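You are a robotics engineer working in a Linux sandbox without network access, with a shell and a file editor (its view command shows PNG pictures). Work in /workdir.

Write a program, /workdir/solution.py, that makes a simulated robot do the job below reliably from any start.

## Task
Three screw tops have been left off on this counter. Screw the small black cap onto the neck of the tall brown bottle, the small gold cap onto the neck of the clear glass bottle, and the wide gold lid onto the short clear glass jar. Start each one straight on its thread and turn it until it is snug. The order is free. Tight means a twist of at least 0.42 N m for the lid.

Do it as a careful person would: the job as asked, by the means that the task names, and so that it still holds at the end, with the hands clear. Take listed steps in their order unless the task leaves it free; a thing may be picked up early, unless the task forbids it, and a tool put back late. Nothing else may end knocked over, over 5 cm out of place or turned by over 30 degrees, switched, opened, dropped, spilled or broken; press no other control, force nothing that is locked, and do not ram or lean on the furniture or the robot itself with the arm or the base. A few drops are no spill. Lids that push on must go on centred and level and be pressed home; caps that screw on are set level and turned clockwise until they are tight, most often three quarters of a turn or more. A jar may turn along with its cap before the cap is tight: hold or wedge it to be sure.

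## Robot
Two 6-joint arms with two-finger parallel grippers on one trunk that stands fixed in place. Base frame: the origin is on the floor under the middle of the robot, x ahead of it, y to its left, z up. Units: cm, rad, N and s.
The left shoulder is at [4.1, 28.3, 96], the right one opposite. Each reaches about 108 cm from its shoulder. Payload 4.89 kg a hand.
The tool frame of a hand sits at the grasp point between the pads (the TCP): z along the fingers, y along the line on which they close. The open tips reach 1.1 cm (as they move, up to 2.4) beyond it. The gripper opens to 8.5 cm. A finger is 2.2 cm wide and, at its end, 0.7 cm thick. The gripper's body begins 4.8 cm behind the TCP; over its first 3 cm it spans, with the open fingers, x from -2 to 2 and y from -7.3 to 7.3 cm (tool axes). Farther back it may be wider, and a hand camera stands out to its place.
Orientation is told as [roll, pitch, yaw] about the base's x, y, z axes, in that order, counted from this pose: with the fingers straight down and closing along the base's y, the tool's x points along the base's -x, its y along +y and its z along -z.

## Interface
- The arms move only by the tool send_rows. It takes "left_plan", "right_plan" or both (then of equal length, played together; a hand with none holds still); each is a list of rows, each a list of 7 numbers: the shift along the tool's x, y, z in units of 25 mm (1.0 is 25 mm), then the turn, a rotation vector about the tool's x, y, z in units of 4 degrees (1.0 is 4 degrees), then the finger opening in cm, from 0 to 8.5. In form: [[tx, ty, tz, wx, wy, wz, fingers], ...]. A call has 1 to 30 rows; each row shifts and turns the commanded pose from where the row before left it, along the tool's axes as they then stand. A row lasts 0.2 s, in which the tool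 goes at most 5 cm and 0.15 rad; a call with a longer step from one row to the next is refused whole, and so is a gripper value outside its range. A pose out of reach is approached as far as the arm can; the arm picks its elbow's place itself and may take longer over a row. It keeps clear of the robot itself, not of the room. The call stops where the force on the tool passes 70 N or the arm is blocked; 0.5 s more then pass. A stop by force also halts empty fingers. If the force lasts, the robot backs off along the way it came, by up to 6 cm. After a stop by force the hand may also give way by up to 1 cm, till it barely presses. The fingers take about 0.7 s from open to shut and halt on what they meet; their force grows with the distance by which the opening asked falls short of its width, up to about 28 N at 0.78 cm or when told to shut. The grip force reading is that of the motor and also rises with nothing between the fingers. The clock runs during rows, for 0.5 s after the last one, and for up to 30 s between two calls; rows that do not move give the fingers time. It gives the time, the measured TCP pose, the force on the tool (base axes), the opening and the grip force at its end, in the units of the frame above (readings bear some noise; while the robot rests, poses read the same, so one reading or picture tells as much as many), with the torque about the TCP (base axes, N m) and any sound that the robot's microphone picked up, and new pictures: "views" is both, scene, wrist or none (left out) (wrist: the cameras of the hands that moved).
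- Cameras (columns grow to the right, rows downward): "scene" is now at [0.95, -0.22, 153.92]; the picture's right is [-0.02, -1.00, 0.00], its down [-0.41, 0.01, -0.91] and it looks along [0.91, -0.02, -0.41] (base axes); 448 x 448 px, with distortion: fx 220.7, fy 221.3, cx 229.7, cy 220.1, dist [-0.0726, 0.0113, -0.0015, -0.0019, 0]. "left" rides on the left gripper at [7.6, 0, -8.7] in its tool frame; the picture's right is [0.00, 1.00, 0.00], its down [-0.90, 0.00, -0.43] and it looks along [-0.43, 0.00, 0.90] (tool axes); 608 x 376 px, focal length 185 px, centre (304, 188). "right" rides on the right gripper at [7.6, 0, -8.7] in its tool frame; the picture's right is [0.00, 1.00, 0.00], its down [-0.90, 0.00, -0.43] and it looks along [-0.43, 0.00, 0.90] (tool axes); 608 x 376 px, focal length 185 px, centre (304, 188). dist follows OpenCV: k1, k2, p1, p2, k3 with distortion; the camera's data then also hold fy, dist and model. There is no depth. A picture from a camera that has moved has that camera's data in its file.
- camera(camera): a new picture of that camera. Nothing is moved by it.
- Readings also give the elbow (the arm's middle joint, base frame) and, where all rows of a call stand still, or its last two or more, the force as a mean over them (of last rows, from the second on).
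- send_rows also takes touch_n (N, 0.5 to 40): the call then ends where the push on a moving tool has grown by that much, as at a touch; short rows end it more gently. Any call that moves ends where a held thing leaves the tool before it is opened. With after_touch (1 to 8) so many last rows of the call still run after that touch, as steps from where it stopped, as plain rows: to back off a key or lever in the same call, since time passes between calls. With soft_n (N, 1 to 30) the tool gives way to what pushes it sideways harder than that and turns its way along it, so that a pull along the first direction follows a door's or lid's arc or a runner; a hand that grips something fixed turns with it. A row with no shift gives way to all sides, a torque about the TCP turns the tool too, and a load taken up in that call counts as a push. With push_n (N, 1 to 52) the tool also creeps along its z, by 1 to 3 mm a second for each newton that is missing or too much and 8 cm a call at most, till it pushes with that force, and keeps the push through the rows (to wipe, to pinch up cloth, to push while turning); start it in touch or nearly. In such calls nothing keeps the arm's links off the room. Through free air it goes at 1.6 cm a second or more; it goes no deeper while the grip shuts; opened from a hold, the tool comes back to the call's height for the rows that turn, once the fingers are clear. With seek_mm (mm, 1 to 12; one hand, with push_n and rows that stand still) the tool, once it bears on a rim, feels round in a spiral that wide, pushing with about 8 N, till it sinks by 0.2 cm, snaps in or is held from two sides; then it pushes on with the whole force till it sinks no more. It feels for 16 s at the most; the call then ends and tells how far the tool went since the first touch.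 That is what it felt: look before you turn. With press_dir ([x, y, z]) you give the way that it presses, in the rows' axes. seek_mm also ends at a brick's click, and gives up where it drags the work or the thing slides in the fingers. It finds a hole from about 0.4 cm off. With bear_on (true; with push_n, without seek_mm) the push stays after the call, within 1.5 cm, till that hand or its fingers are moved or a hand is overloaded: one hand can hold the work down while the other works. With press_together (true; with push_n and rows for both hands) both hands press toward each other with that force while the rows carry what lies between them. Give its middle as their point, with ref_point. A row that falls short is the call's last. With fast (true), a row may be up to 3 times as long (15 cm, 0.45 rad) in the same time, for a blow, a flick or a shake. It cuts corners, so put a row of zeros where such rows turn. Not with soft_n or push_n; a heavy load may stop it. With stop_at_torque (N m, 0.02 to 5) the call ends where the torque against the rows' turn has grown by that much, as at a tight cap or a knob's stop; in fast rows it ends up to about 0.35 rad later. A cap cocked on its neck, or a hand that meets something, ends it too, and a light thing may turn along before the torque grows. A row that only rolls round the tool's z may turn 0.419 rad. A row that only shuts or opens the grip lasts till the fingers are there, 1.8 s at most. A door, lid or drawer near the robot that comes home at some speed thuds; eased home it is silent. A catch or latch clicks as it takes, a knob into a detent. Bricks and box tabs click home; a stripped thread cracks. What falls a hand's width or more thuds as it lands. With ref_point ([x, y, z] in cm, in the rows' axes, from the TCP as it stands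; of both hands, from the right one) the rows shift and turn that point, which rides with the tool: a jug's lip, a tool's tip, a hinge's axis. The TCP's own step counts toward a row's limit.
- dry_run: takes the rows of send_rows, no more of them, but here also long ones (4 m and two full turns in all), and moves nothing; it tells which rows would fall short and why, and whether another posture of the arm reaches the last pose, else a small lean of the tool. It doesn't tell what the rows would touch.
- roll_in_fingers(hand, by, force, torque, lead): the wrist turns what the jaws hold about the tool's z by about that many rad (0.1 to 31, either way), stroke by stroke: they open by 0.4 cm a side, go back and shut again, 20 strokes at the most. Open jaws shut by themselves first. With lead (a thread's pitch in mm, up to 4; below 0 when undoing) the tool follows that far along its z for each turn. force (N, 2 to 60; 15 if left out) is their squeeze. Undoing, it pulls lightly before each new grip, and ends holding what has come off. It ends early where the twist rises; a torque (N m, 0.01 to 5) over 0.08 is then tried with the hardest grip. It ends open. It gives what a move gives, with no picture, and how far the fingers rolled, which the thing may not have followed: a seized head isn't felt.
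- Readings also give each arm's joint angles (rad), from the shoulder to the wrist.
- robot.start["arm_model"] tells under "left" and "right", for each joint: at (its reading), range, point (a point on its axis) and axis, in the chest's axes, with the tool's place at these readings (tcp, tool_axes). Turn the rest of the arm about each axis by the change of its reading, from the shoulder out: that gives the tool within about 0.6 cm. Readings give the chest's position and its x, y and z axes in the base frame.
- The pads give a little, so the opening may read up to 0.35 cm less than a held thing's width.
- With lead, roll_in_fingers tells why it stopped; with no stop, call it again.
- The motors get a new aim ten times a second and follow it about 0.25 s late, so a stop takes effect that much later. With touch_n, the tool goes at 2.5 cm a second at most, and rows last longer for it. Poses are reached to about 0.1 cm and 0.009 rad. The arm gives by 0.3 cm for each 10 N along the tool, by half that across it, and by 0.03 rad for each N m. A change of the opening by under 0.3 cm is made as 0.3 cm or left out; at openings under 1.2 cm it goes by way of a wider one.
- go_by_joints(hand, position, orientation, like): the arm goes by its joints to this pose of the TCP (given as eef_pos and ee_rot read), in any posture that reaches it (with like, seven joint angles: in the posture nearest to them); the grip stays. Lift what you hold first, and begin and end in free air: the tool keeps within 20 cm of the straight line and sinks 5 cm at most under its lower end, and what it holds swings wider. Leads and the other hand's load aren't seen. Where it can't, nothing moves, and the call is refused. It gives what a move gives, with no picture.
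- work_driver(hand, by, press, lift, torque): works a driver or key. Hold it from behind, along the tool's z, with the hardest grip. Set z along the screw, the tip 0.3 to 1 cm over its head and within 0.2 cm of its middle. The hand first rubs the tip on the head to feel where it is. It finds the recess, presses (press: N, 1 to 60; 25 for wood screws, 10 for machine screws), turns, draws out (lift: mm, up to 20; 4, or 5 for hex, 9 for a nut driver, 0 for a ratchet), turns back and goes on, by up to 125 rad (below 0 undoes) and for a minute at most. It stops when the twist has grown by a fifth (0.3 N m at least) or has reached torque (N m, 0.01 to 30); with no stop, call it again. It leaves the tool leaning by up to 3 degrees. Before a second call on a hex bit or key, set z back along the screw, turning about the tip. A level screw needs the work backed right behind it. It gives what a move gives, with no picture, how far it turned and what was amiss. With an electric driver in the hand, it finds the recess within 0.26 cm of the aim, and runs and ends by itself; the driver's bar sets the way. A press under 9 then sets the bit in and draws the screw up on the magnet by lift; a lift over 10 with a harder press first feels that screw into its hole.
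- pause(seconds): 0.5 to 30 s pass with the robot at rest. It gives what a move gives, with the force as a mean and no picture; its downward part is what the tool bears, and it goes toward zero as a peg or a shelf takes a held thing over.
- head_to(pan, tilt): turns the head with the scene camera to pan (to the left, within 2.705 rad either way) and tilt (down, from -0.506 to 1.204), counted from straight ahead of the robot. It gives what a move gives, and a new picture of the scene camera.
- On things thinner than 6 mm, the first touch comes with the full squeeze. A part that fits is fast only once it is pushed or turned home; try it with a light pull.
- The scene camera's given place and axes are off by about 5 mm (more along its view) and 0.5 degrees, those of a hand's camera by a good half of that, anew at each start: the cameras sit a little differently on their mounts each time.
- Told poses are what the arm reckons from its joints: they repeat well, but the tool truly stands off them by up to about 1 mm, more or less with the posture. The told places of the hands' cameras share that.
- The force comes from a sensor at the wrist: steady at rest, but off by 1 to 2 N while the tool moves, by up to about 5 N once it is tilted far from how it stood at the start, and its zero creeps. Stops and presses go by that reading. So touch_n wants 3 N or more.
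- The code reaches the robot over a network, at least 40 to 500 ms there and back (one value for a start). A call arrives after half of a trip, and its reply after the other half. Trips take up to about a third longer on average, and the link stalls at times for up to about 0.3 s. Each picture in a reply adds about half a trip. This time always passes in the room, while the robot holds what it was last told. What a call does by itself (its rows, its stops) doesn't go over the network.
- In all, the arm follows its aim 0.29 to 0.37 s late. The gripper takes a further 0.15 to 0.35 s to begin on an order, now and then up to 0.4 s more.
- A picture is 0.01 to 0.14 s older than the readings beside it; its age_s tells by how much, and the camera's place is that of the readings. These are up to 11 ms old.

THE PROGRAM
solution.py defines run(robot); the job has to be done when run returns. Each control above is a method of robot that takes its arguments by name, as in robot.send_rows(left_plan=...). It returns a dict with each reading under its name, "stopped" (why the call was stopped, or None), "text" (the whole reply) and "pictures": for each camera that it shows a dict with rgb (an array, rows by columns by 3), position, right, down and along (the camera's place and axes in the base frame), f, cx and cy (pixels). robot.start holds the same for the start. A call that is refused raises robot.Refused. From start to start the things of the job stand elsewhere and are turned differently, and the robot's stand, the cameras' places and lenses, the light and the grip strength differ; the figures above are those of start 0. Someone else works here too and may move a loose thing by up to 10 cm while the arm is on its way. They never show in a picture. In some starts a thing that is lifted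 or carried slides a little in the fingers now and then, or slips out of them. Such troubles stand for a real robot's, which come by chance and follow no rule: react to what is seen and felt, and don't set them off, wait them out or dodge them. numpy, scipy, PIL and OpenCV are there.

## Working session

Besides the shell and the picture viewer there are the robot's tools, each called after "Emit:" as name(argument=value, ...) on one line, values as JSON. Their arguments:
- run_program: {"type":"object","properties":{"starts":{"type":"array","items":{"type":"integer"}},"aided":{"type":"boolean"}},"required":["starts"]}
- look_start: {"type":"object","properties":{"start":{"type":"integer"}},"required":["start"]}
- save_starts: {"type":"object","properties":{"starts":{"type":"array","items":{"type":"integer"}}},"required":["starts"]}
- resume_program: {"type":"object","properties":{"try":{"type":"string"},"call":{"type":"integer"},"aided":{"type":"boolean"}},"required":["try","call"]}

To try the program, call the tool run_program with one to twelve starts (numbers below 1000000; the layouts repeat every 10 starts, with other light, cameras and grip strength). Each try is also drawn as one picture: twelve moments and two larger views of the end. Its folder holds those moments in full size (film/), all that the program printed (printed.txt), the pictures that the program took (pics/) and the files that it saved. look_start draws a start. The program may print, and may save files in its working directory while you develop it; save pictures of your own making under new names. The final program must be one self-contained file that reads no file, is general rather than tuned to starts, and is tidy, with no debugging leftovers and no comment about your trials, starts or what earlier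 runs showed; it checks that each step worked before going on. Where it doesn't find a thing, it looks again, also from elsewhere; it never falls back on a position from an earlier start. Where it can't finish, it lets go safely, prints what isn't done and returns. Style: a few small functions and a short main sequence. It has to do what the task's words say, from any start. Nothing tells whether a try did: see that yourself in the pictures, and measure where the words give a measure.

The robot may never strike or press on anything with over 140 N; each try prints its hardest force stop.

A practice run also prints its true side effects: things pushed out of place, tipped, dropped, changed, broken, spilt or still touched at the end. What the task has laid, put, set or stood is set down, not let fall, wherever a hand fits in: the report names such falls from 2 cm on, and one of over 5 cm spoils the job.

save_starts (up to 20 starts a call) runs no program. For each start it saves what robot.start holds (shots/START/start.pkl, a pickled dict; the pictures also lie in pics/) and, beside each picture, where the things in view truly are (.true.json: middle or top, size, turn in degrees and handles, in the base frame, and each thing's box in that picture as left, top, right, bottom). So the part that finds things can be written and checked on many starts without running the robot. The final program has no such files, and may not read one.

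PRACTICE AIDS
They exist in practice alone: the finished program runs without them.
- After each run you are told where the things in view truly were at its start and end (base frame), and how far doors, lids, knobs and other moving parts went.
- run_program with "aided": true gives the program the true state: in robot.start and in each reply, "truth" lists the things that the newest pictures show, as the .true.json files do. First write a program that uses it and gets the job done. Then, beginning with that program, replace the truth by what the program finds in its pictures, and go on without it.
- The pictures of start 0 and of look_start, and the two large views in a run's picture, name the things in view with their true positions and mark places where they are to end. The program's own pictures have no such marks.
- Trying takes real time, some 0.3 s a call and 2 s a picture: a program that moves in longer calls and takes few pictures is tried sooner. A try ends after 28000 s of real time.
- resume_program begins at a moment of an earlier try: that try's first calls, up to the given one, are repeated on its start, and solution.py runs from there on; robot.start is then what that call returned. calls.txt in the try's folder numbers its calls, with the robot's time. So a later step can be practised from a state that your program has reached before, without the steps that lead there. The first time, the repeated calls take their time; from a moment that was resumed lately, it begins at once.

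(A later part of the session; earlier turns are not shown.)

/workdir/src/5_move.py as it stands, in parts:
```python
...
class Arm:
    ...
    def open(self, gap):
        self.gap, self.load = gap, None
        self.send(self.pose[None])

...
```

Emit:
run_program(starts=[31,32,33,34,35,36,37,38,39], aided=true)

```text
start 31: the program ran to its end; ended at 1054 s after 518 calls; force stops 0; side effects: none; picture: runs/012_start31/film.png
truly, at the start (base frame, cm): almond oil bottle middle [92.3, 12.3, 97.4], turned 65.0 degrees; gift bottle middle [83.1, -18.0, 94.4], turned 112.0 degrees; empty salt jar middle [79.4, 26.5, 92.1], turned 162.0 degrees
truly, at the end (base frame, cm): almond oil bottle middle [93.4, 12.8, 97.4], turned 77.0 degrees; gift bottle middle [83.1, -18.0, 94.4], turned 109.0 degrees; empty salt jar middle [80.0, 26.4, 92.1], turned 155.0 degrees; lid middle [83.1, -18.0, 100.4], turned 104.0 degrees; salt scoop middle [82.0, 47.0, 90.1], turned -90.0 degrees; lid middle [93.4, 12.8, 106.4], turned 110.0 degrees
truly, parts that move: lotion keg pump slides from 0 (shut) to 25 (open) mm: -0 at the start, -0 to -0 on the way, -0 at the end; essence drawer slides from 0 (shut) to 360 (open) mm: 0 at the start, 0 to 0 on the way, 0 at the end; mould drawer slides from 0 (shut) to 360 (open) mm: 0 at the start, 0 to 0 on the way, 0 at the end

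start 32: the program ran to its end; ended at 460 s after 237 calls; force stops 0; side effects: oil bottle was pushed out of place; oil bottle is still touched; picture: runs/012_start32/film.png
truly, at the start (base frame, cm): almond oil bottle middle [96.9, 1.8, 97.4], turned -100.0 degrees; gift bottle middle [80.6, -13.1, 94.4], turned 171.0 degrees; empty salt jar middle [85.6, 27.8, 92.1], turned 33.0 degrees
truly, at the end (base frame, cm): almond oil bottle middle [79.0, 12.4, 97.4], turned -88.0 degrees; gift bottle middle [80.6, -13.2, 94.4], turned 170.0 degrees; empty salt jar middle [85.6, 27.8, 92.1], turned 33.0 degrees; lid middle [78.9, 12.4, 106.4], turned 110.0 degrees; lid middle [79.4, -3.0, 88.7], turned -4.0 degrees; lid middle [80.6, -13.2, 100.4], turned 104.0 degrees; sample dish middle [103.0, 32.0, 90.6], turned 0.0 degrees; essence drawer middle [94.8, -16.0, 74.6], slid to 0.0 (shut 0.0, open 36.0); salt scoop middle [82.0, 52.0, 90.1], turned -90.0 degrees; funnel middle [116.0, -6.0, 94.2], turned -90.0 degrees; mixing cup middle [98.8, -26.0, 92.0], turned 0.0 degrees
truly, parts that move: lotion keg pump slides from 0 (shut) to 25 (open) mm: -0 at the start, -0 to -0 on the way, -0 at the end; essence drawer slides from 0 (shut) to 360 (open) mm: 0 at the start, 0 to 0 on the way, 0 at the end; mould drawer slides from 0 (shut) to 360 (open) mm: 0 at the start, 0 to 0 on the way, 0 at the end
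bot))
    ~~~~^^^^^^^^^^^^
  File "solution.py", line 893, in run
    do_job(arms, scene, job)
    ~~~~~~^^^^^^^^^^^^^^^^^^
  File "solution.py", line 865, in do_job
    _, way = plan_fetch(scene, route)
             ~~~~~~~~~~^^^^^^^^^^^^^^
  File "solution.py", line 545, in plan_fetch
    _, near, grip = way_in(hand, vessel.top, gripping(hand, vessel.top, scene.feet[vessel.top], roll))
                                                                        ~~~~~~~~~~^^^^^^^^^^^^
KeyError: Thing(name='black cap', colour='black', profile=((1.7, 0), (1.7, 1.6)), ring=None, top=None, grip=None)

start 33: the program ran to its end; ended at 770 s after 353 calls; force stops 0; side effects: none; picture: runs/012_start33/film.png
truly, at the start (base frame, cm): almond oil bottle middle [101.9, 0.4, 97.4], turned 8.0 degrees; gift bottle middle [80.4, -10.6, 94.4], turned 149.0 degrees; empty salt jar middle [78.1, 29.7, 92.1], turned 106.0 degrees
truly, at the end (base frame, cm): almond oil bottle middle [101.9, 0.2, 97.4], turned 9.0 degrees; gift bottle middle [80.5, -10.6, 94.4], turned 147.0 degrees; empty salt jar middle [78.2, 29.9, 92.1], turned 106.0 degrees; lid middle [78.2, 29.9, 95.9], turned 134.0 degrees; salt scoop middle [82.0, 52.0, 90.1], turned -90.0 degrees; lid middle [80.5, -10.6, 100.4], turned 88.0 degrees; stirring stick middle [80.0, -62.0, 88.4], turned -90.0 degrees
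truly, parts that move: lotion keg pump slides from 0 (shut) to 25 (open) mm: -0 at the start, -0 to -0 on the way, -0 at the end; essence drawer slides from 0 (shut) to 360 (open) mm: 0 at the start, 0 to 0 on the way, 0 at the end; mould drawer slides from 0 (shut) to 360 (open) mm: 0 at the start, 0 to 0 on the way, 0 at the end

start 34: the program ran to its end; ended at 844 s after 418 calls; force stops 0; side effects: none; picture: runs/012_start34/film.png
truly, at the start (base frame, cm): almond oil bottle middle [71.9, 17.7, 97.4], turned 178.0 degrees; gift bottle middle [86.3, -20.9, 94.4], turned 35.0 degrees; empty salt jar middle [83.0, 20.4, 92.1], turned -166.0 degrees; stock room light switch middle [36.0, 77.2, 115.0], turned to 7.0 degrees (shut -7.0, open 7.0); lid middle [77.0, -33.0, 88.8], turned 0.0 degrees
truly, at the end (base frame, cm): almond oil bottle middle [71.9, 17.7, 97.4], turned 171.0 degrees; gift bottle middle [86.4, -20.9, 94.4], turned 34.0 degrees; empty salt jar middle [83.2, 20.3, 92.1], turned -167.0 degrees; lid middle [71.9, 17.7, 106.4], turned -168.0 degrees; salt scoop middle [77.0, 42.0, 90.1], turned -90.0 degrees; lid middle [86.4, -20.9, 100.4], turned 124.0 degrees; lid middle [83.2, 20.3, 95.9], turned 136.0 degrees; mixing cup middle [93.8, -36.0, 92.0], turned 0.0 degrees
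truly, parts that move: stock room light switch turns from -7 (shut) to 7 (open) degrees: 7 at the start, 7 to 7 on the way, 7 at the end; lotion keg pump slides from 0 (shut) to 25 (open) mm: -0 at the start, -0 to -0 on the way, -0 at the end; essence drawer slides from 0 (shut) to 360 (open) mm: 0 at the start, 0 to 0 on the way, 0 at the end; mould drawer slides from 0 (shut) to 360 (open) mm: 0 at the start, 0 to 0 on the way, 0 at the end

start 35: the program ran to its end; ended at 684 s after 344 calls; force stops 0; side effects: none; picture: runs/012_start35/film.png
truly, at the start (base frame, cm): almond oil bottle middle [99.1, 2.9, 97.4], turned 176.0 degrees; gift bottle middle [78.6, -42.2, 94.4], turned 29.0 degrees; empty salt jar middle [85.8, 18.8, 92.1], turned -117.0 degrees
truly, at the end (base frame, cm): almond oil bottle middle [99.2, 2.7, 97.4], turned 166.0 degrees; gift bottle middle [78.4, -42.2, 94.4], turned 25.0 degrees; empty salt jar middle [85.7, 18.7, 92.1], turned -115.0 degrees; lid middle [78.4, -42.2, 100.4], turned 75.0 degrees; salt scoop middle [82.0, 42.0, 90.1], turned -90.0 degrees; lid middle [85.7, 18.7, 95.9], turned 133.0 degrees
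truly, parts that move: lotion keg pump slides from 0 (shut) to 25 (open) mm: -0 at the start, -0 to -0 on the way, -0 at the end; essence drawer slides from 0 (shut) to 360 (open) mm: 0 at the start, 0 to 0 on the way, 0 at the end; mould drawer slides from 0 (shut) to 360 (open) mm: 0 at the start, 0 to 0 on the way, 0 at the end

start 36: the program ran to its end; ended at 886 s after 380 calls; force stops 0; side effects: none; picture: runs/012_start36/film.png
truly, at the start (base frame, cm): almond oil bottle middle [96.8, -13.9, 97.4], turned -62.0 degrees; gift bottle middle [82.3, -22.2, 94.4], turned 97.0 degrees; empty salt jar middle [94.4, 18.1, 92.1], turned 159.0 degrees
truly, at the end (base frame, cm): almond oil bottle middle [96.8, -14.0, 97.4], turned -62.0 degrees; gift bottle middle [82.4, -22.2, 94.4], turned 95.0 degrees; empty salt jar middle [94.7, 18.0, 92.1], turned 159.0 degrees; lid middle [82.4, -22.2, 100.4], turned 136.0 degrees; salt scoop middle [87.0, 42.0, 90.1], turned -90.0 degrees
truly, parts that move: lotion keg pump slides from 0 (shut) to 25 (open) mm: -0 at the start, -0 to -0 on the way, -0 at the end; essence drawer slides from 0 (shut) to 360 (open) mm: 0 at the start, 0 to 0 on the way, 0 at the end; mould drawer slides from 0 (shut) to 360 (open) mm: 0 at the start, 0 to 0 on the way, 0 at the end

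start 37: the program ran to its end; ended at 574 s after 306 calls; force stops 0; side effects: salt jar is still touched; picture: runs/012_start37/film.png
truly, at the start (base frame, cm): almond oil bottle middle [88.3, 8.7, 97.4], turned 90.0 degrees; gift bottle middle [79.5, -14.2, 94.4], turned -114.0 degrees; empty salt jar middle [81.6, 22.3, 92.1], turned -48.0 degrees; lid middle [77.0, 13.0, 88.8], turned 0.0 degrees
truly, at the end (base frame, cm): almond oil bottle middle [88.2, 8.7, 97.4], turned 100.0 degrees; gift bottle middle [79.7, -14.1, 94.4], turned -112.0 degrees; empty salt jar middle [75.7, 14.8, 92.1], turned -47.0 degrees; lid middle [75.7, 14.8, 95.9], turned 107.0 degrees; lid middle [88.2, 8.7, 106.4], turned 117.0 degrees; sample dish middle [98.0, 27.0, 90.6], turned 0.0 degrees; lid middle [79.7, -14.1, 100.4], turned 138.0 degrees; salt scoop middle [77.0, 47.0, 90.1], turned -90.0 degrees; salt bowl middle [95.0, 49.0, 92.3], turned 0.0 degrees; aloe bottle middle [82.6, 25.4, 55.6], turned -80.0 degrees; essence drawer middle [89.8, -21.0, 74.6], slid to 0.0 (shut 0.0, open 36.0); funnel middle [111.0, -11.0, 94.2], turned -90.0 degrees; almond bottle middle [83.3, 35.2, 55.6], turned -120.0 degrees
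truly, parts that move: lotion keg pump slides from 0 (shut) to 25 (open) mm: -0 at the start, -0 to -0 on the way, -0 at the end; essence drawer slides from 0 (shut) to 360 (open) mm: 0 at the start, 0 to 0 on the way, 0 at the end; mould drawer slides from 0 (shut) to 360 (open) mm: 0 at the start, 0 to 0 on the way, 0 at the end
robot))
    ~~~~^^^^^^^^^^^^
  File "solution.py", line 893, in run
    do_job(arms, scene, job)
    ~~~~~~^^^^^^^^^^^^^^^^^^
  File "solution.py", line 865, in do_job
    _, way = plan_fetch(scene, route)
             ~~~~~~~~~~^^^^^^^^^^^^^^
  File "solution.py", line 545, in plan_fetch
    _, near, grip = way_in(hand, vessel.top, gripping(hand, vessel.top, scene.feet[vessel.top], roll))
                                                                        ~~~~~~~~~~^^^^^^^^^^^^
KeyError: Thing(name='gold lid', colour='gold', profile=((3.4, 0), (3.4, 1.5)), ring=None, top=None, grip=None)

start 38: the program ran to its end; ended at 761 s after 361 calls; force stops 0; side effects: none; picture: runs/012_start38/film.png
truly, at the start (base frame, cm): almond oil bottle middle [95.6, -8.7, 97.4], turned 62.0 degrees; gift bottle middle [83.0, -14.7, 94.4], turned 50.0 degrees; empty salt jar middle [83.9, 24.6, 92.1], turned 3.0 degrees
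truly, at the end (base frame, cm): almond oil bottle middle [94.6, -9.3, 97.4], turned 49.0 degrees; gift bottle middle [83.0, -14.8, 94.4], turned 51.0 degrees; empty salt jar middle [83.9, 24.5, 92.1], turned -2.0 degrees; lid middle [83.9, 24.5, 95.9], turned -8.0 degrees; salt scoop middle [82.0, 47.0, 90.1], turned -90.0 degrees; lid middle [83.0, -14.8, 100.4], turned 95.0 degrees
truly, parts that move: lotion keg pump slides from 0 (shut) to 25 (open) mm: -0 at the start, -0 to -0 on the way, -0 at the end; essence drawer slides from 0 (shut) to 360 (open) mm: 0 at the start, 0 to 0 on the way, 0 at the end; mould drawer slides from 0 (shut) to 360 (open) mm: 0 at the start, 0 to 0 on the way, 0 at the end

start 39: the program ran to its end; ended at 841 s after 367 calls; force stops 0; side effects: none; picture: runs/012_start39/film.png
truly, at the start (base frame, cm): almond oil bottle middle [96.8, 7.6, 97.4], turned 164.0 degrees; gift bottle middle [91.2, -7.2, 94.4], turned -117.0 degrees; empty salt jar middle [84.0, 24.3, 92.1], turned -46.0 degrees
truly, at the end (base frame, cm): almond oil bottle middle [95.9, 7.4, 97.4], turned 148.0 degrees; gift bottle middle [91.8, -7.3, 94.4], turned -106.0 degrees; empty salt jar middle [83.5, 23.8, 92.1], turned -36.0 degrees; lid middle [83.5, 23.8, 95.9], turned 0.0 degrees; salt scoop middle [82.0, 47.0, 90.1], turned -90.0 degrees
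truly, parts that move: lotion keg pump slides from 0 (shut) to 25 (open) mm: -0 at the start, -0 to -0 on the way, -0 at the end; essence drawer slides from 0 (shut) to 360 (open) mm: 0 at the start, 0 to 0 on the way, 0 at the end; mould drawer slides from 0 (shut) to 360 (open) mm: 0 at the start, 0 to 0 on the way, 0 at the end
```

```bash
cd /workdir; for d in runs/012_*; do echo == $d; grep -v -E "stroke|fine|capped|held|touch" $d/notes.txt | cut -c1-330; done
```

```text
== runs/012_start31
[27 #6] job 2 left clear bottle a=-35/-35 [ 83. -18.]->[ 82. -16.]
[198 #22] job 13 right brown bottle a=30/30 [92. 12.]->[77.  5.]
[378 #38] job 19 left gold lid a=-60/-60 [81. -2.]->[82. 12.]; right jar a=45/45 [79. 26.]->[79. 26.]
[480 #46] TROUBLE The left hand met something on its way.
[481 #47] true {'brown bottle': array([93.4, 12.8, 88. ,  0. , 77. ]), 'clear bottle': array([ 83.1, -18. ,  88. ,   0. , 109. ]), 'jar': array([ 79.5,  26.4,  88. ,   0. , 161. ]), 'gold cap': array([ 83.1, -18. ,  99.6,   0. , 104. ]), 'black cap': array([ 93.4,  12.8, 105.6,   0. , 110. ]), 'gold lid': array([82.4, 11.5, 88. 
[490 #48] true {'brown bottle': array([93.4, 12.8, 88. ,  0. , 77. ]), 'clear bottle': array([ 83.1, -18. ,  88. ,   0. , 109. ]), 'jar': array([ 79.5,  26.5,  88. ,   0. , 161. ]), 'gold cap': array([ 83.1, -18. ,  99.6,   0. , 104. ]), 'black cap': array([ 93.4,  12.8, 105.6,   0. , 110. ]), 'gold lid': array([82.4, 11.5, 88. 
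[527 #54] job 8 right jar a=45/45 [80. 26.]->[80. 26.]
[591 #60] TROUBLE The left hand met something on its way.
[592 #61] true {'brown bottle': array([93.4, 12.8, 88. ,  0. , 77. ]), 'clear bottle': array([ 83.1, -18. ,  88. ,   0. , 109. ]), 'jar': array([ 79.5,  26.4,  88. ,   0. , 161. ]), 'gold cap': array([ 83.1, -18. ,  99.6,   0. , 104. ]), 'black cap': array([ 93.4,  12.8, 105.6,   0. , 110. ]), 'gold lid': array([82.4, 11.5, 88. 
[601 #62] true {'brown bottle': array([93.4, 12.8, 88. ,  0. , 77. ]), 'clear bottle': array([ 83.1, -18. ,  88. ,   0. , 109. ]), 'jar': array([ 79.5,  26.4,  88. ,   0. , 161. ]), 'gold cap': array([ 83.1, -18. ,  99.6,   0. , 104. ]), 'black cap': array([ 93.4,  12.8, 105.6,   0. , 110. ]), 'gold lid': array([82.4, 11.5, 88. 
[638 #68] job 8 right jar a=45/45 [80. 26.]->[80. 26.]
[700 #74] TROUBLE The left hand met something on its way.
[701 #75] true {'brown bottle': array([93.4, 12.8, 88. ,  0. , 77. ]), 'clear bottle': array([ 83.1, -18. ,  88. ,   0. , 109. ]), 'jar': array([ 79.6,  26.5,  88. ,   0. , 161. ]), 'gold cap': array([ 83.1, -18. ,  99.6,   0. , 104. ]), 'black cap': array([ 93.4,  12.8, 105.6,   0. , 110. ]), 'gold lid': array([82.4, 11.5, 88. 
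[710 #76] true {'brown bottle': array([93.4, 12.8, 88. ,  0. , 77. ]), 'clear bottle': array([ 83.1, -18. ,  88. ,   0. , 109. ]), 'jar': array([ 79.6,  26.5,  88. ,   0. , 161. ]), 'gold cap': array([ 83.1, -18. ,  99.6,   0. , 104. ]), 'black cap': array([ 93.4,  12.8, 105.6,   0. , 110. ]), 'gold lid': array([82.4, 11.5, 88. 
[748 #82] job 8 right jar a=45/45 [80. 26.]->[80. 26.]
[812 #88] TROUBLE The left hand met something on its way.
[813 #89] true {'brown bottle': array([93.4, 12.8, 88. ,  0. , 77. ]), 'clear bottle': array([ 83.1, -18. ,  88. ,   0. , 109. ]), 'jar': array([ 80. ,  26.4,  88. ,   0. , 155. ]), 'gold cap': array([ 83.1, -18. ,  99.6,   0. , 104. ]), 'black cap': array([ 93.4,  12.8, 105.6,   0. , 110. ]), 'gold lid': array([82.4, 11.5, 88. 
[822 #90] true {'brown bottle': array([93.4, 12.8, 88. ,  0. , 77. ]), 'clear bottle': array([ 83.1, -18. ,  88. ,   0. , 109. ]), 'jar': array([ 80. ,  26.4,  88. ,   0. , 155. ]), 'gold cap': array([ 83.1, -18. ,  99.6,   0. , 104. ]), 'black cap': array([ 93.4,  12.8, 105.6,   0. , 110. ]), 'gold lid': array([82.4, 11.5, 88. 
[859 #96] job 10 right jar a=45/45 [80. 26.]->[80. 26.]
[922 #102] TROUBLE The left hand met something on its way.
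[923 #103] true {'brown bottle': array([93.4, 12.8, 88. ,  0. , 77. ]), 'clear bottle': array([ 83.1, -18. ,  88. ,   0. , 109. ]), 'jar': array([ 80. ,  26.5,  88. ,   0. , 156. ]), 'gold cap': array([ 83.1, -18. ,  99.6,   0. , 104. ]), 'black cap': array([ 93.4,  12.8, 105.6,   0. , 110. ]), 'gold lid': array([82.4, 11.5, 88.
[932 #104] true {'brown bottle': array([93.4, 12.8, 88. ,  0. , 77. ]), 'clear bottle': array([ 83.1, -18. ,  88. ,   0. , 109. ]), 'jar': array([ 80. ,  26.5,  88. ,   0. , 156. ]), 'gold cap': array([ 83.1, -18. ,  99.6,   0. , 104. ]), 'black cap': array([ 93.4,  12.8, 105.6,   0. , 110. ]), 'gold lid': array([82.4, 11.5, 88.
[969 #110] job 10 right jar a=45/45 [80. 26.]->[80. 26.]
[1033 #116] TROUBLE The left hand met something on its way.
[1034 #117] true {'brown bottle': array([93.4, 12.8, 88. ,  0. , 77. ]), 'clear bottle': array([ 83.1, -18. ,  88. ,   0. , 109. ]), 'jar': array([ 80.1,  26.5,  88. ,   0. , 155. ]), 'gold cap': array([ 83.1, -18. ,  99.6,   0. , 104. ]), 'black cap': array([ 93.4,  12.8, 105.6,   0. , 110. ]), 'gold lid': array([82.4, 11.5, 88
[1043 #118] true {'brown bottle': array([93.4, 12.8, 88. ,  0. , 77. ]), 'clear bottle': array([ 83.1, -18. ,  88. ,   0. , 109. ]), 'jar': array([ 80.1,  26.4,  88. ,   0. , 155. ]), 'gold cap': array([ 83.1, -18. ,  99.6,   0. , 104. ]), 'black cap': array([ 93.4,  12.8, 105.6,   0. , 110. ]), 'gold lid': array([82.4, 11.5, 88
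== runs/012_start32
[25 #6] job 2 left clear bottle a=-35/-35 [ 81. -13.]->[ 81. -12.]
[110 #14] seek [-0.13 -0.47 -0.11] None
[216 #22] job 21 left gold lid a=30/30 [81.  3.]->[80. -3.]; right brown bottle a=20/30 [97.  2.]->[79.  8.]
[385 #35] true {'brown bottle': array([ 79. ,   7.9,  88. ,   0. , -90. ]), 'clear bottle': array([ 80.6, -13.2,  88. ,   0. , 170. ]), 'jar': array([85.6, 27.8, 88. ,  0. , 33. ]), 'black cap': array([ 79. ,   7.9, 105.6,   0. , 109. ]), 'gold cap': array([ 80.6, -13.2,  99.6,   0. , 104. ]), 'gold lid': array([79.4, -3. , 88. 
[388 #36] true {'brown bottle': array([ 79. ,   7.9,  88. ,   0. , -90. ]), 'clear bottle': array([ 80.6, -13.2,  88. ,   0. , 170. ]), 'jar': array([85.6, 27.8, 88. ,  0. , 33. ]), 'black cap': array([ 79. ,   7.9, 105.6,   0. , 109. ]), 'gold cap': array([ 80.6, -13.2,  99.6,   0. , 104. ]), 'gold lid': array([79.4, -3. , 88. 
[423 #42] job 1 right brown bottle a=35/35 [79.  8.]->[79. 12.]
[460 #45] CRASH Traceback (most recent call last):
  File "solution.py", line 972, in run
    _run(Spy(robot))
    ~~~~^^^^^^^^^^^^
  File "solution.py", line 893, in run
    do_job(arms, scene, job)
    ~~~~~~^^^^^^^^^^^^^^^^^^
  File "solution.py", line 865, in do_job
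    _, way = plan_fetch(scene, route)
             ~~~~~~~~~~^^^^^^^^^^^^^^
  File "solution.py", line 545, in plan_fetch
    _, near, grip = way_in(hand, vessel.top, gripping(hand, vessel.top, scene.feet[vessel.top], roll))
                                                                        ~~~~~~~~~~^^^^^^^^^^^^
KeyError: Thing(name='black cap', colour='black', profile=((1.7, 0), (1.7, 1.6)), ring=None, top=None, grip=None)

== runs/012_start33
[32 #6] job 2 left clear bottle a=-35/-35 [ 80. -11.]->[ 80. -11.]
[217 #22] job 16 left gold lid a=45/45 [81.  3.]->[87. 12.]; right jar a=45/45 [78. 30.]->[80. 28.]
[456 #40] job 24 right clear bottle a=10/10 [ 80. -11.]->[ 83. -23.]; right brown bottle a=25/30 [102.   0.]->[79.  8.]
== runs/012_start34
[26 #6] job 4 left clear bottle a=-30/-40 [ 86. -21.]->[ 79. -21.]
[48 #9] TROUBLE clear bottle moved by [-7.1 -5.2]
[49 #10] true {'brown bottle': array([ 71.9,  17.7,  88. ,   0. , 178. ]), 'clear bottle': array([ 79.2, -26.1,  88. ,   0. ,  31. ]), 'jar': array([  83. ,   20.4,   88. ,    0. , -166. ]), 'gold cap': array([ 77., -33.,  88.,   0.,   0.]), 'black cap': array([77.,  8., 88.,  0.,  0.]), 'gold lid': array([76., -7., 88.,  0.,  0
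[52 #11] true {'brown bottle': array([ 71.9,  17.7,  88. ,   0. , 178. ]), 'clear bottle': array([ 79.2, -26.1,  88. ,   0. ,  31. ]), 'jar': array([  83. ,   20.4,   88. ,    0. , -166. ]), 'gold cap': array([ 77., -33.,  88.,   0.,   0.]), 'black cap': array([77.,  8., 88.,  0.,  0.]), 'gold lid': array([76., -7., 88.,  0.,  0
[87 #17] job 2 left clear bottle a=-40/-40 [ 79. -26.]->[ 79. -22.]
[262 #33] job 13 right brown bottle a=35/35 [72. 18.]->[73. 18.]
[370 #41] seek [ 0.37 -0.19 -0.08] None
[472 #49] job 22 right brown bottle a=25/25 [72. 18.]->[92.  7.]; left jar a=-10/-20 [83. 20.]->[76.  5.]
[608 #60] seek [ 0.03 -0.01  0.02] None
== runs/012_start35
[24 #6] job 18 left black cap a=-60/-60 [82.  8.]->[85.  0.]; left jar a=-20/-20 [86. 19.]->[78.  5.]
[152 #16] seek [ 0.22 -0.23  0.22] None
[250 #24] job 13 right brown bottle a=30/30 [99.  3.]->[78.  9.]
[435 #40] job 32 right gold cap a=75/75 [ 82. -33.]->[78. -4.]; left gold cap a=-75/-75 [78. -4.]->[78. 14.]; right clear bottle a=5/25 [ 79. -42.]->[79.  3.]
== runs/012_start36
[33 #6] job 3 left clear bottle a=-40/-40 [ 82. -22.]->[ 84. -21.]
[239 #22] job 35 right clear bottle a=0/0 [ 82. -22.]->[ 86. -36.]; left black cap a=-30/-30 [87.  8.]->[82. 29.]; right brown bottle a=30/35 [ 97. -14.]->[83. 16.]
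[555 #43] job 18 right gold lid a=45/45 [86. -7.]->[ 84. -20.]; left jar a=-15/-30 [94. 18.]->[84. -7.]
== runs/012_start37
[26 #6] job 1 left clear bottle a=-35/-35 [ 80. -14.]->[ 80. -14.]
[186 #22] job 14 right brown bottle a=25/25 [88.  9.]->[73.  4.]
[365 #38] job 8 left jar a=-20/-20 [82. 22.]->[74. 10.]
[500 #49] true {'brown bottle': array([ 88.2,   8.7,  88. ,   0. , 100. ]), 'clear bottle': array([  79.7,  -14.1,   88. ,    0. , -112. ]), 'jar': array([ 74.2,  10.3,  88. ,   0. , -48. ]), 'gold cap': array([ 79.7, -14.1,  99.6,   0. , 138. ]), 'black cap': array([ 88.2,   8.7, 105.6,   0. , 117. ]), 'gold lid': array([ 74.2,
[503 #50] true {'brown bottle': array([ 88.2,   8.7,  88. ,   0. , 100. ]), 'clear bottle': array([  79.7,  -14.1,   88. ,    0. , -112. ]), 'jar': array([ 74.2,  10.3,  88. ,   0. , -48. ]), 'gold cap': array([ 79.7, -14.1,  99.6,   0. , 138. ]), 'black cap': array([ 88.2,   8.7, 105.6,   0. , 117. ]), 'gold lid': array([ 74.2,
[538 #56] job 2 right jar a=35/35 [74. 10.]->[76. 15.]
[574 #59] CRASH Traceback (most recent call last):
  File "solution.py", line 972, in run
    _run(Spy(robot))
    ~~~~^^^^^^^^^^^^
  File "solution.py", line 893, in run
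    do_job(arms, scene, job)
    ~~~~~~^^^^^^^^^^^^^^^^^^
  File "solution.py", line 865, in do_job
    _, way = plan_fetch(scene, route)
             ~~~~~~~~~~^^^^^^^^^^^^^^
  File "solution.py", line 545, in plan_fetch
    _, near, grip = way_in(hand, vessel.top, gripping(hand, vessel.top, scene.feet[vessel.top], roll))
                                                                        ~~~~~~~~~~^^^^^^^^^^^^
KeyError: Thing(name='gold lid', colour='gold', profile=((3.4, 0), (3.4, 1.5)), ring=None, top=None, grip=None)

== runs/012_start38
[29 #6] job 2 left clear bottle a=-35/-35 [ 83. -15.]->[ 82. -15.]
[215 #22] job 17 left gold lid a=30/30 [81. -2.]->[87.  7.]; right jar a=40/40 [84. 25.]->[82. 23.]
[453 #40] job 21 right clear bottle a=5/5 [ 83. -15.]->[ 83. -31.]; right brown bottle a=30/30 [96. -9.]->[78.  3.]
== runs/012_start39
[30 #6] job 11 left clear bottle a=0/-35 [91. -7.]->[ 81. -15.]
[126 #14] seek [-0.14 -0.02 -0.53] None
[244 #22] job 20 left gold lid a=15/15 [81. -2.]->[86.  7.]; right jar a=40/40 [84. 24.]->[82. 23.]
[359 #30] TROUBLE The left hand met something on its way.
[360 #31] true {'brown bottle': array([ 96.8,   7.6,  88. ,   0. , 164. ]), 'clear bottle': array([  91.8,   -7.3,   88. ,    0. , -106. ]), 'jar': array([ 83.3,  23.7,  88. ,   0. , -39. ]), 'black cap': array([82., 13., 88.,  0.,  0.]), 'gold cap': array([ 91.8,  -7.3,  99.6,   0. , 125. ]), 'gold lid': array([85.5,  7. , 88. 
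[368 #32] true {'brown bottle': array([ 96.8,   7.6,  88. ,   0. , 164. ]), 'clear bottle': array([  91.8,   -7.3,   88. ,    0. , -106. ]), 'jar': array([ 83.3,  23.7,  88. ,   0. , -39. ]), 'black cap': array([82., 13., 88.,  0.,  0.]), 'gold cap': array([ 91.8,  -7.3,  99.6,   0. , 125. ]), 'gold lid': array([85.5,  7. , 88. 
[410 #38] job 6 right jar a=40/40 [83. 24.]->[82. 22.]
[515 #46] seek [0.48 0.   0.13] None
[631 #54] job 13 right brown bottle a=20/25 [97.  8.]->[77.  3.]
```

```bash
cd /workdir && for d in runs/012_*; do echo == $d; grep -E "TROUBLE|STOP|held|touch|seek|capped|went" $d/notes.txt | grep -v "] true" | awk '{printf "%s | ", $0} /capped/{print ""}' | sed 's/  */ /g' | cut -c1-420; done
```

```text
== runs/012_start31
[87 #13] held gold cap [0.08 0.02 2.6 ] tilt 0.0 | [92 #14] held gold cap [ 0.03 -0.02 2.58] tilt 1.0 | [95 #14] touch -0.1 | [99 #15] capped clear bottle [ 81.6 -16.5 88. 0. 112. ] [ 0. 0. 11.8 0. 10. ] | 
[152 #16] capped clear bottle [ 81.6 -16.5 88. 0. 112. ] [ 0. 0. 11.6 0. 107. ] | 
[268 #29] held black cap [-0. 0.09 2.78] tilt 0.0 | [273 #30] held black cap [0.03 0.09 2.91] tilt 0.0 | [276 #30] touch 0.05 | [280 #31] capped brown bottle [78.4 5.4 88. 0. 78. ] [-0.1 0. 17.8 0. 12. ] | 
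[331 #32] capped brown bottle [78.4 5.4 88. 0. 76. ] [ 0. 0. 17.6 0. 110. ] | 
[480 #46] TROUBLE The left hand met something on its way. | [490 #48] held jar [-4.09 -0.01 1.41] tilt 0.0 | [591 #60] TROUBLE The left hand met something on its way. | [601 #62] held jar [-4.2 0.03 1.31] tilt 0.0 | [700 #74] TROUBLE The left hand met something on its way. | [710 #76] held jar [-4.06 0.05 1.5 ] tilt 0.0 | [812 #88] TROUBLE The left hand met something on its way. | [822 #90] held jar [-4.1 0.04 1.46] 
== runs/012_start32
[85 #13] held gold cap [-0.15 -0.02 2.59] tilt 0.0 | [90 #14] held gold cap [-0.11 0.03 2.53] tilt 0.0 | [93 #14] touch 0.77 | [110 #14] TEXT ['the right tool went since the first touch: [-0.21, -0.41, 0.03]'] | [110 #14] seek [-0.13 -0.47 -0.11] None | [115 #15] capped clear bottle [ 80.6 -11.7 88. 1. 169. ] [ 0.1 0. 11.8 1. 6. ] | 
[172 #16] capped clear bottle [ 80.6 -11.8 88. 1. 169. ] [ 0.1 0. 11.6 1. 103. ] | 
[316 #31] held black cap [0.09 0.04 2.61] tilt 0.0 | [322 #32] held black cap [ 0.13 -0.03 2.66] tilt 0.0 | [325 #32] touch -0.15 | [329 #33] capped brown bottle [ 78.9 7.9 88. 0. -89. ] [ 0. 0. 17.8 0. 7. ] | 
[378 #34] capped brown bottle [ 79. 7.9 88. 0. -90. ] [ 0. 0. 17.6 0. 109. ] | 
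[384 #34] TROUBLE The left arm was held up: None | [388 #36] held brown bottle [-8.95 -0.11 0.36] tilt 0.0 | [436 #43] capped brown bottle [ 79. 7.9 88. 0. -89. ] [ 0. 0. 17.6 0. 110. ] | 
[438 #44] capped brown bottle [ 79. 7.9 88. 0. -89. ] [ 0. 0. 17.6 0. 110. ] | 
[444 #45] capped brown bottle [ 79. 7.9 88. 0. -89. ] [ 0. 0. 17.6 0. 110. ] | 
== runs/012_start33
[94 #13] held gold cap [-0.01 -0. 2.54] tilt 0.0 | [101 #14] held gold cap [0. 0.09 2.58] tilt 1.0 | [105 #14] touch -0.18 | [109 #15] capped clear bottle [ 80.5 -10.6 88. 0. 149. ] [ 0. 0. 11.8 0. -9. ] | 
[168 #16] capped clear bottle [ 80.4 -10.6 88. 0. 149. ] [ 0. 0. 11.6 0. 89. ] | 
[328 #31] held gold lid [ 0.15 -0.03 1.95] tilt 1.0 | [334 #32] held gold lid [0.16 0.04 1.9 ] tilt 1.0 | [338 #32] touch -0.07 | [342 #33] capped jar [ 79.6 28.4 88. 0. 107. ] [ 0. 0. 7.4 0. 34. ] | 
[402 #34] capped jar [ 79.7 28.4 88. 0. 106. ] [ 0. 0. 7.2 0. 134. ] | 
[468 #41] capped clear bottle [ 80.4 -10.6 88. 0. 149. ] [ 0. 0. 11.6 0. 89. ] | 
[471 #42] capped clear bottle [ 80.4 -10.6 88. 0. 149. ] [ 0. 0. 11.6 0. 89. ] | 
[478 #43] capped clear bottle [ 80.4 -10.6 88. 0. 149. ] [ 0. 0. 11.6 0. 89. ] | 
[568 #50] held black cap [-0.19 -0. 2.73] tilt 0.0 | [574 #51] held black cap [-0.17 -0.08 2.78] tilt 0.0 | [578 #51] touch -0.04 | [583 #52] capped brown bottle [79.4 7.9 88. 0. 14. ] [ 0. 0. 17.8 0. -8. ] | 
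[638 #53] capped brown bottle [79.4 7.9 88. 0. 14. ] [ 0. 0. 17.6 0. 94. ] | 
[706 #60] capped clear bottle [ 83.5 -22.7 88. 0. 148. ] [ 0. 0. 11.6 0. 89. ] | 
[709 #61] capped clear bottle [ 83.5 -22.7 88. 0. 148. ] [ 0. 0. 11.6 0. 89. ] | 
[716 #62] capped clear bottle [ 83.5 -22.7 88. 0. 148. ] [ 0. 0. 11.6 0. 89. ] | 
== runs/012_start34
[48 #9] TROUBLE clear bottle moved by [-7.1 -5.2] | [146 #24] held gold cap [0.07 0.01 2.69] tilt 0.0 | [151 #25] held gold cap [ 0.01 -0.01 2.64] tilt 0.0 | [154 #25] touch 0.96 | [158 #25] TEXT ['the right tool went since the first touch: [0.01, -0.16, -0.93]'] | [158 #25] seek [-0.03 -0.08 0.02] stopped in row 3 (right hand): it sank and bears again, or is held from two sides; the commanded pose is now the measure
[214 #27] capped clear bottle [ 79.2 -21.6 88. 0. 34. ] [ 0. 0. 11.6 0. 123. ] | 
[336 #40] held black cap [0.11 0.03 2.62] tilt 0.0 | [348 #41] held black cap [ 0.13 -0.02 2.7 ] tilt 0.0 | [351 #41] touch 0.82 | [370 #41] TEXT ['the left tool went since the first touch: [0.57, -0.09, 0.02]'] | [370 #41] seek [ 0.37 -0.19 -0.08] None | [374 #42] capped brown bottle [ 73.5 17.7 88. 1. 174. ] [ 0.1 0. 17.9 1. 94. ] | 
[426 #43] capped brown bottle [ 73.5 17.7 88. 0. 170. ] [ 0. 0. 17.6 0. -169. ] | 
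[488 #50] capped brown bottle [ 72. 17.8 88. 0. 171. ] [ 0. 0. 17.6 0. -168. ] | 
[490 #51] capped brown bottle [ 72. 17.8 88. 0. 171. ] [ 0. 0. 17.6 0. -168. ] | 
[496 #52] capped brown bottle [ 72. 17.8 88. 0. 171. ] [ 0. 0. 17.6 0. -168. ] | 
[581 #59] held gold lid [0.05 0.01 2.06] tilt 0.0 | [587 #60] held gold lid [ 0.09 -0.03 2.1 ] tilt 0.0 | [590 #60] touch 0.84 | [608 #60] TEXT ['the right tool went since the first touch: [0.05, 0.01, -0.03]'] | [608 #60] seek [ 0.03 -0.01 0.02] None | [612 #61] capped jar [ 75.6 5.4 88. 0. -177. ] [ 0. -0.1 7.4 0. 23. ] | 
[664 #62] capped jar [ 75.6 5.3 88. 0. -178. ] [ 0. 0. 7.2 0. 126. ] | 
[722 #69] capped clear bottle [ 79.2 -26.1 88. 0. 34. ] [ 0. 0. 11.6 0. 124. ] | 
[724 #70] capped clear bottle [ 79.2 -26.1 88. 0. 34. ] [ 0. 0. 11.6 0. 124. ] | 
[731 #71] capped clear bottle [ 79.2 -26.1 88. 0. 34. ] [ 0. 0. 11.6 0. 124. ] | 
[786 #78] capped brown bottle [ 91.5 7.3 88. 0. 171. ] [ 0. 0. 17.6 0. -168. ] | 
[788 #79] capped brown bottle [ 91.5 7.3 88. 0. 171. ] [ 0. 0. 17.6 0. -168. ] | 
[794 #80] capped brown bottle [ 91.5 7.3 88. 0. 171. ] [ 0. 0. 17.6 0. -168. ] | 
== runs/012_start35
[126 #15] held gold lid [-0.22 -0.02 2.26] tilt 0.0 | [131 #16] held gold lid [-0.11 -0.11 2.27] tilt 1.0 | [134 #16] touch 1.08 | [152 #16] TEXT ['the right tool went since the first touch: [0.1, -0.14, 0.01]'] | [152 #16] seek [ 0.22 -0.23 0.22] None | [156 #17] capped jar [ 78.3 5.3 88. 0. -118. ] [ 0. 0. 7.4 0. 28. ] | 
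[206 #18] capped jar [ 78.3 5.2 88. 0. -118. ] [ 0. 0. 7.2 0. 130. ] | 
[321 #31] held black cap [-0.25 -0.03 2.93] tilt 0.0 | [334 #32] held black cap [-0.06 0. 2.66] tilt 1.0 | [337 #32] touch -0.07 | [340 #33] capped brown bottle [ 78.2 8.9 88. 0. 170. ] [ 0. -0.1 17.8 0. 80. ] | 
[390 #34] capped brown bottle [ 78.2 8.8 88. 0. 165. ] [ 0. 0. 17.6 0. 175. ] | 
[569 #51] held gold cap [-0.1 -0. 2.61] tilt 0.0 | [574 #52] held gold cap [-0.1 -0.07 2.35] tilt 0.0 | [577 #52] touch -0.35 | [580 #53] capped clear bottle [78.8 2.8 88. 0. 49. ] [ 0. 0. 11.8 0. -1. ] | 
[635 #54] capped clear bottle [78.8 2.8 88. 0. 48. ] [ 0. 0. 11.6 0. 98. ] | 
== runs/012_start36
[102 #13] held gold cap [-0.13 0.05 2.68] tilt 0.0 | [109 #14] held gold cap [-0.16 0.01 2.63] tilt 0.0 | [113 #14] touch -0.02 | [118 #15] capped clear bottle [ 84. -20.7 88. 0. 96. ] [ 0. 0. 11.8 0. 38. ] | 
[183 #16] capped clear bottle [ 84. -20.7 88. 0. 96. ] [ 0. 0. 11.6 0. 136. ] | 
[257 #23] capped clear bottle [ 82.5 -22.2 88. 0. 96. ] [ 0. 0. 11.6 0. 137. ] | 
[260 #24] capped clear bottle [ 82.5 -22.2 88. 0. 96. ] [ 0. 0. 11.6 0. 137. ] | 
[267 #25] capped clear bottle [ 82.5 -22.2 88. 0. 96. ] [ 0. 0. 11.6 0. 137. ] | 
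[406 #34] held black cap [-0.1 -0.01 2.65] tilt 0.0 | [418 #35] held black cap [0.03 0.02 2.65] tilt 1.0 | [422 #35] touch 0.87 | [428 #35] TEXT ['the left tool went since the first touch: [0.14, 0.14, -0.95]'] | [428 #35] seek [ 0.02 0.06 -0.1 ] stopped in row 3 (left hand): it sank and bears again, or is held from two sides; the commanded pose is now the measured one | [432 #36] capped brown bottle [ 83.5 16.1 88. 
[495 #37] capped brown bottle [ 83.5 16.2 88. 0. -58. ] [ 0. -0.1 17.6 0. -60. ] | 
[668 #52] held gold lid [-0.17 0.12 1.99] tilt 0.0 | [675 #53] held gold lid [-0.06 0.06 2.04] tilt 1.0 | [680 #53] touch -0.04 | [685 #54] capped jar [ 84. -7.4 88. 0. 144. ] [ 0. 0. 7.4 0. -15. ] | 
[749 #55] capped jar [ 84. -7.4 88. 0. 144. ] [ 0. 0. 7.2 0. 84. ] | 
[818 #62] capped clear bottle [ 85.6 -35.8 88. 0. 95. ] [ 0. 0. 11.6 0. 136. ] | 
[821 #63] capped clear bottle [ 85.6 -35.8 88. 0. 95. ] [ 0. 0. 11.6 0. 136. ] | 
[829 #64] capped clear bottle [ 85.6 -35.8 88. 0. 95. ] [ 0. 0. 11.6 0. 136. ] | 
== runs/012_start37
[82 #13] held gold cap [-0.02 0.01 2.54] tilt 0.0 | [87 #14] held gold cap [0.01 0. 2.54] tilt 0.0 | [90 #14] touch -0.11 | [94 #15] capped clear bottle [ 79.7 -14.1 88. 0. -111. ] [ 0. 0. 11.8 0. 40. ] | 
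[145 #16] capped clear bottle [ 79.7 -14.1 88. 0. -112. ] [ 0. 0. 11.6 0. 138. ] | 
[257 #29] held black cap [ 0.05 -0.09 2.88] tilt 0.0 | [262 #30] held black cap [ 0.05 -0.09 2.91] tilt 0.0 | [265 #30] touch 0.14 | [269 #31] capped brown bottle [73.3 4.2 88. 0. 91. ] [ 0. 0. 17.8 0. 7. ] | 
[318 #32] capped brown bottle [73.2 4.2 88. 0. 91. ] [ 0. 0. 17.6 0. 108. ] | 
[423 #45] held gold lid [-0. -0.02 1.8 ] tilt 0.0 | [428 #46] held gold lid [-0.02 0.05 1.84] tilt 0.0 | [431 #46] touch 0.63 | [434 #46] TEXT ['the right tool went since the first touch: [0.02, 0.04, -0.83]'] | [434 #46] seek [ 0.04 -0.01 -0.2 ] stopped in row 3 (right hand): it sank and bears again, or is held from two sides; the commanded pose is now the measured one | [438 #47] capped jar [ 74.2 10.3 88. 0. -47. 
[492 #48] capped jar [ 74.2 10.3 88. 0. -48. ] [ 0. 0. 7.2 0. 106. ] | 
[499 #48] TROUBLE The right arm was held up: None | [503 #50] held jar [-4.15 -0.04 1.54] tilt 0.0 | [549 #57] capped jar [ 74.2 10.3 88. 0. -47. ] [ 0. 0. 7.2 0. 107. ] | 
[551 #58] capped jar [ 74.2 10.3 88. 0. -47. ] [ 0. 0. 7.2 0. 107. ] | 
[558 #59] capped jar [ 74.2 10.3 88. 0. -47. ] [ 0. 0. 7.2 0. 107. ] | 
== runs/012_start38
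[92 #13] held gold cap [0. 0.05 2.64] tilt 0.0 | [98 #14] held gold cap [-0.03 0.08 2.66] tilt 0.0 | [102 #14] touch -0.08 | [106 #15] capped clear bottle [ 81.5 -14.8 88. 0. 49. ] [ 0. 0. 11.8 0. -6. ] | 
[165 #16] capped clear bottle [ 81.5 -14.8 88. 0. 49. ] [ 0. 0. 11.6 0. 93. ] | 
[329 #31] held gold lid [0.11 0. 2.27] tilt 0.0 | [338 #32] held gold lid [0.03 0.03 2.21] tilt 0.0 | [342 #32] touch 0.21 | [346 #33] capped jar [82.3 23. 88. 0. -2. ] [ 0. 0. 7.4 0. -108. ] | 
[403 #34] capped jar [82.4 23. 88. 0. -3. ] [ 0. 0. 7.2 0. -8. ] | 
[466 #41] capped clear bottle [ 83.1 -14.8 88. 0. 50. ] [ 0. 0. 11.6 0. 94. ] | 
[468 #42] capped clear bottle [ 83.1 -14.8 88. 0. 50. ] [ 0. 0. 11.6 0. 94. ] | 
[475 #43] capped clear bottle [ 83.1 -14.8 88. 0. 50. ] [ 0. 0. 11.6 0. 94. ] | 
[562 #50] held black cap [-0.32 -0.05 2.84] tilt 0.0 | [568 #51] held black cap [-0.28 0.01 2.8 ] tilt 0.0 | [571 #51] touch 1.03 | [577 #51] TEXT ['the left tool went since the first touch: [0.01, 0.2, -0.94]'] | [577 #51] seek [0.29 0.22 0.1 ] stopped in row 3 (left hand): it sank and bears again, or is held from two sides; the commanded pose is now the measured one | [581 #52] capped brown bottle [77.8 3.3 88. 0. 
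[637 #53] capped brown bottle [77.8 3.3 88. 0. 64. ] [ 0. 0. 17.6 0. 97. ] | 
[699 #60] capped clear bottle [ 83.1 -31.4 88. 0. 49. ] [ 0. 0. 11.6 0. 94. ] | 
[702 #61] capped clear bottle [ 83.1 -31.4 88. 0. 49. ] [ 0. 0. 11.6 0. 94. ] | 
[709 #62] capped clear bottle [ 83.1 -31.4 88. 0. 49. ] [ 0. 0. 11.6 0. 94. ] | 
== runs/012_start39
[98 #13] held gold cap [ 0.16 -0.01 2.57] tilt 0.0 | [104 #14] held gold cap [ 0.11 -0.04 2.14] tilt 0.0 | [108 #14] touch 0.42 | [126 #14] TEXT ['the right tool went since the first touch: [0.04, -0.15, -0.01]'] | [126 #14] seek [-0.14 -0.02 -0.53] None | [130 #15] capped clear bottle [ 81. -15. 88. 0. -141.] [ 0. 0. 11.8 0. -8. ] | 
[190 #16] capped clear bottle [ 81. -15. 88. 0. -141.] [ 0.1 0. 11.6 0. 90. ] | 
[359 #30] TROUBLE The left hand met something on its way. | [368 #32] held jar [-3.91 -0.12 2.65] tilt 0.0 | [484 #45] held gold lid [-0.02 0.07 2.16] tilt 0.0 | [493 #46] held gold lid [-0.06 -0.04 2.17] tilt 0.0 | [497 #46] touch 0.97 | [515 #46] TEXT ['the left tool went since the first touch: [0.38, -0.09, 0.0]'] | [515 #46] seek [0.48 0. 0.13] None | [520 #47] capped jar [ 81.8 22.3 88. 0. -36. ] [ 0. 0. 7.4 0. 
[578 #48] capped jar [ 81.9 22.3 88. 0. -37. ] [0. 0. 7.2 0. 0. ] | 
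[704 #61] held black cap [ 0.2 -0.04 2.6 ] tilt 0.0 | [710 #62] held black cap [ 0.21 -0.02 2.62] tilt 0.0 | [713 #62] touch 0.8 | [721 #62] TEXT ['the left tool went since the first touch: [-0.25, 0.15, -0.94]'] | [721 #62] seek [-0.2 -0.02 -0.16] stopped in row 3 (left hand): it sank and bears again, or is held from two sides; the commanded pose is now the measured one | [725 #63] capped brown bottle [ 77.3 3.2 88.
[785 #64] capped brown bottle [ 77.2 3.2 88. 0. 161. ] [ 0.1 0. 17.6 0. 94. ] | 
```

```bash
cd /workdir && cat >> dev/data.py <<'E'
import cv2
def load(d):
    L=pickle.load(open(glob.glob(f'/workdir/runs/{d}/log.pkl')[0],'rb'))
    for r in L:
        for p in r['pictures'].values(): p['rgb']=cv2.imdecode(p['rgb'],-1)
    return L
def sheet(ims,cols,scale=1.0,out='/workdir/dev/m.png'):
    ims=[cv2.resize(np.ascontiguousarray(i),None,fx=scale,fy=scale,interpolation=cv2.INTER_CUBIC) for i in ims]
    while len(ims)%cols: ims.append(ims[0]*0)
    cv2.imwrite(out,np.vstack([np.hstack(ims[i:i+cols]) for i in range(0,len(ims),cols)])[...,::-1])
def pic(r,tag=''):
    h,p=next(iter(r['pictures'].items())); im=p['rgb'].copy(); cv2.putText(im,f'{tag} {h}',(3,14),0,.5,(255,255,0)); return im
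E
cat > dev/show.py <<'E'
from data import *
L=load(sys.argv[1]); ks=[int(k) for k in sys.argv[2].split(',')]
for k in ks:
    r=L[k]; h=list(r['pictures'])[0]; print(k,h,r['from'][-1],r[h+'_eef_pos'],r['ctx'][h][1][3:],r[h+'_wrist_force'],r[h+'_finger_gap'])
sheet([pic(L[k],k) for k in ks],int(sys.argv[3]) if len(sys.argv)>3 else 2,float(sys.argv[4]) if len(sys.argv)>4 else 1)
E
cd dev; python show.py 012_start31 41,42,43,44,45,46,47,59 2; grep -n "" ../runs/012_start31/calls.txt | sed -n '240,262p' | cut -c1-200
```

```text
41 right look [72.86, 19.85, 104.15] [ 45.  77. 180.] [-2.8, -0.7, 4.7] 8.52
42 right look [73.87, 20.85, 92.27] [ 45.  77. 180.] [-2.2, -0.1, 5.0] 8.52
43 left look [79.48, 26.43, 101.33] [ -1.67   0.   133.33] [-0.4, 0.8, 0.3] 8.52
44 left look [82.52, 11.4, 112.01] [ -12.41    5.   -150.  ] [-0.3, 0.5, 0.1] 8.52
45 left look [82.35, 11.44, 95.03] [ -12.42    0.   -150.  ] [-0.3, 0.1, 0.1] 8.52
46 left look [82.38, 11.5, 91.6] [ -12.42    0.   -150.  ] [-0.3, 0.5, 0.0] 8.52
47 right look [79.18, 26.18, 92.3] [ 45.  77. 180.] [-2.3, -0.8, 5.1] 7.92
59 left look [82.28, 11.44, 94.94] [ -12.42    0.   -150.  ] [-0.3, 0.0, 0.3] 8.52
240:240 475.5 s send_rows
241:241 476.5 s send_rows
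242:242 478.9 s send_rows
243:243 479.9 s send_rows
244:244 480.8 s send_rows
245:245 481.9 s send_rows
246:246 483.8 s send_rows
247:247 488.9 s send_rows
248:248 489.9 s send_rows
249:249 491.2 s send_rows
250:250 492.3 s send_rows
251:251 493.9 s send_rows
252:252 496.9 s send_rows
253:253 500.4 s send_rows
254:254 501.4 s send_rows
255:255 503.2 s send_rows
256:256 504.2 s send_rows
257:257 506.4 s send_rows
258:258 507.3 s send_rows
259:259 509.0 s send_rows
260:260 509.9 s send_rows
261:261 512.0 s send_rows
262:262 512.9 s send_rows
```

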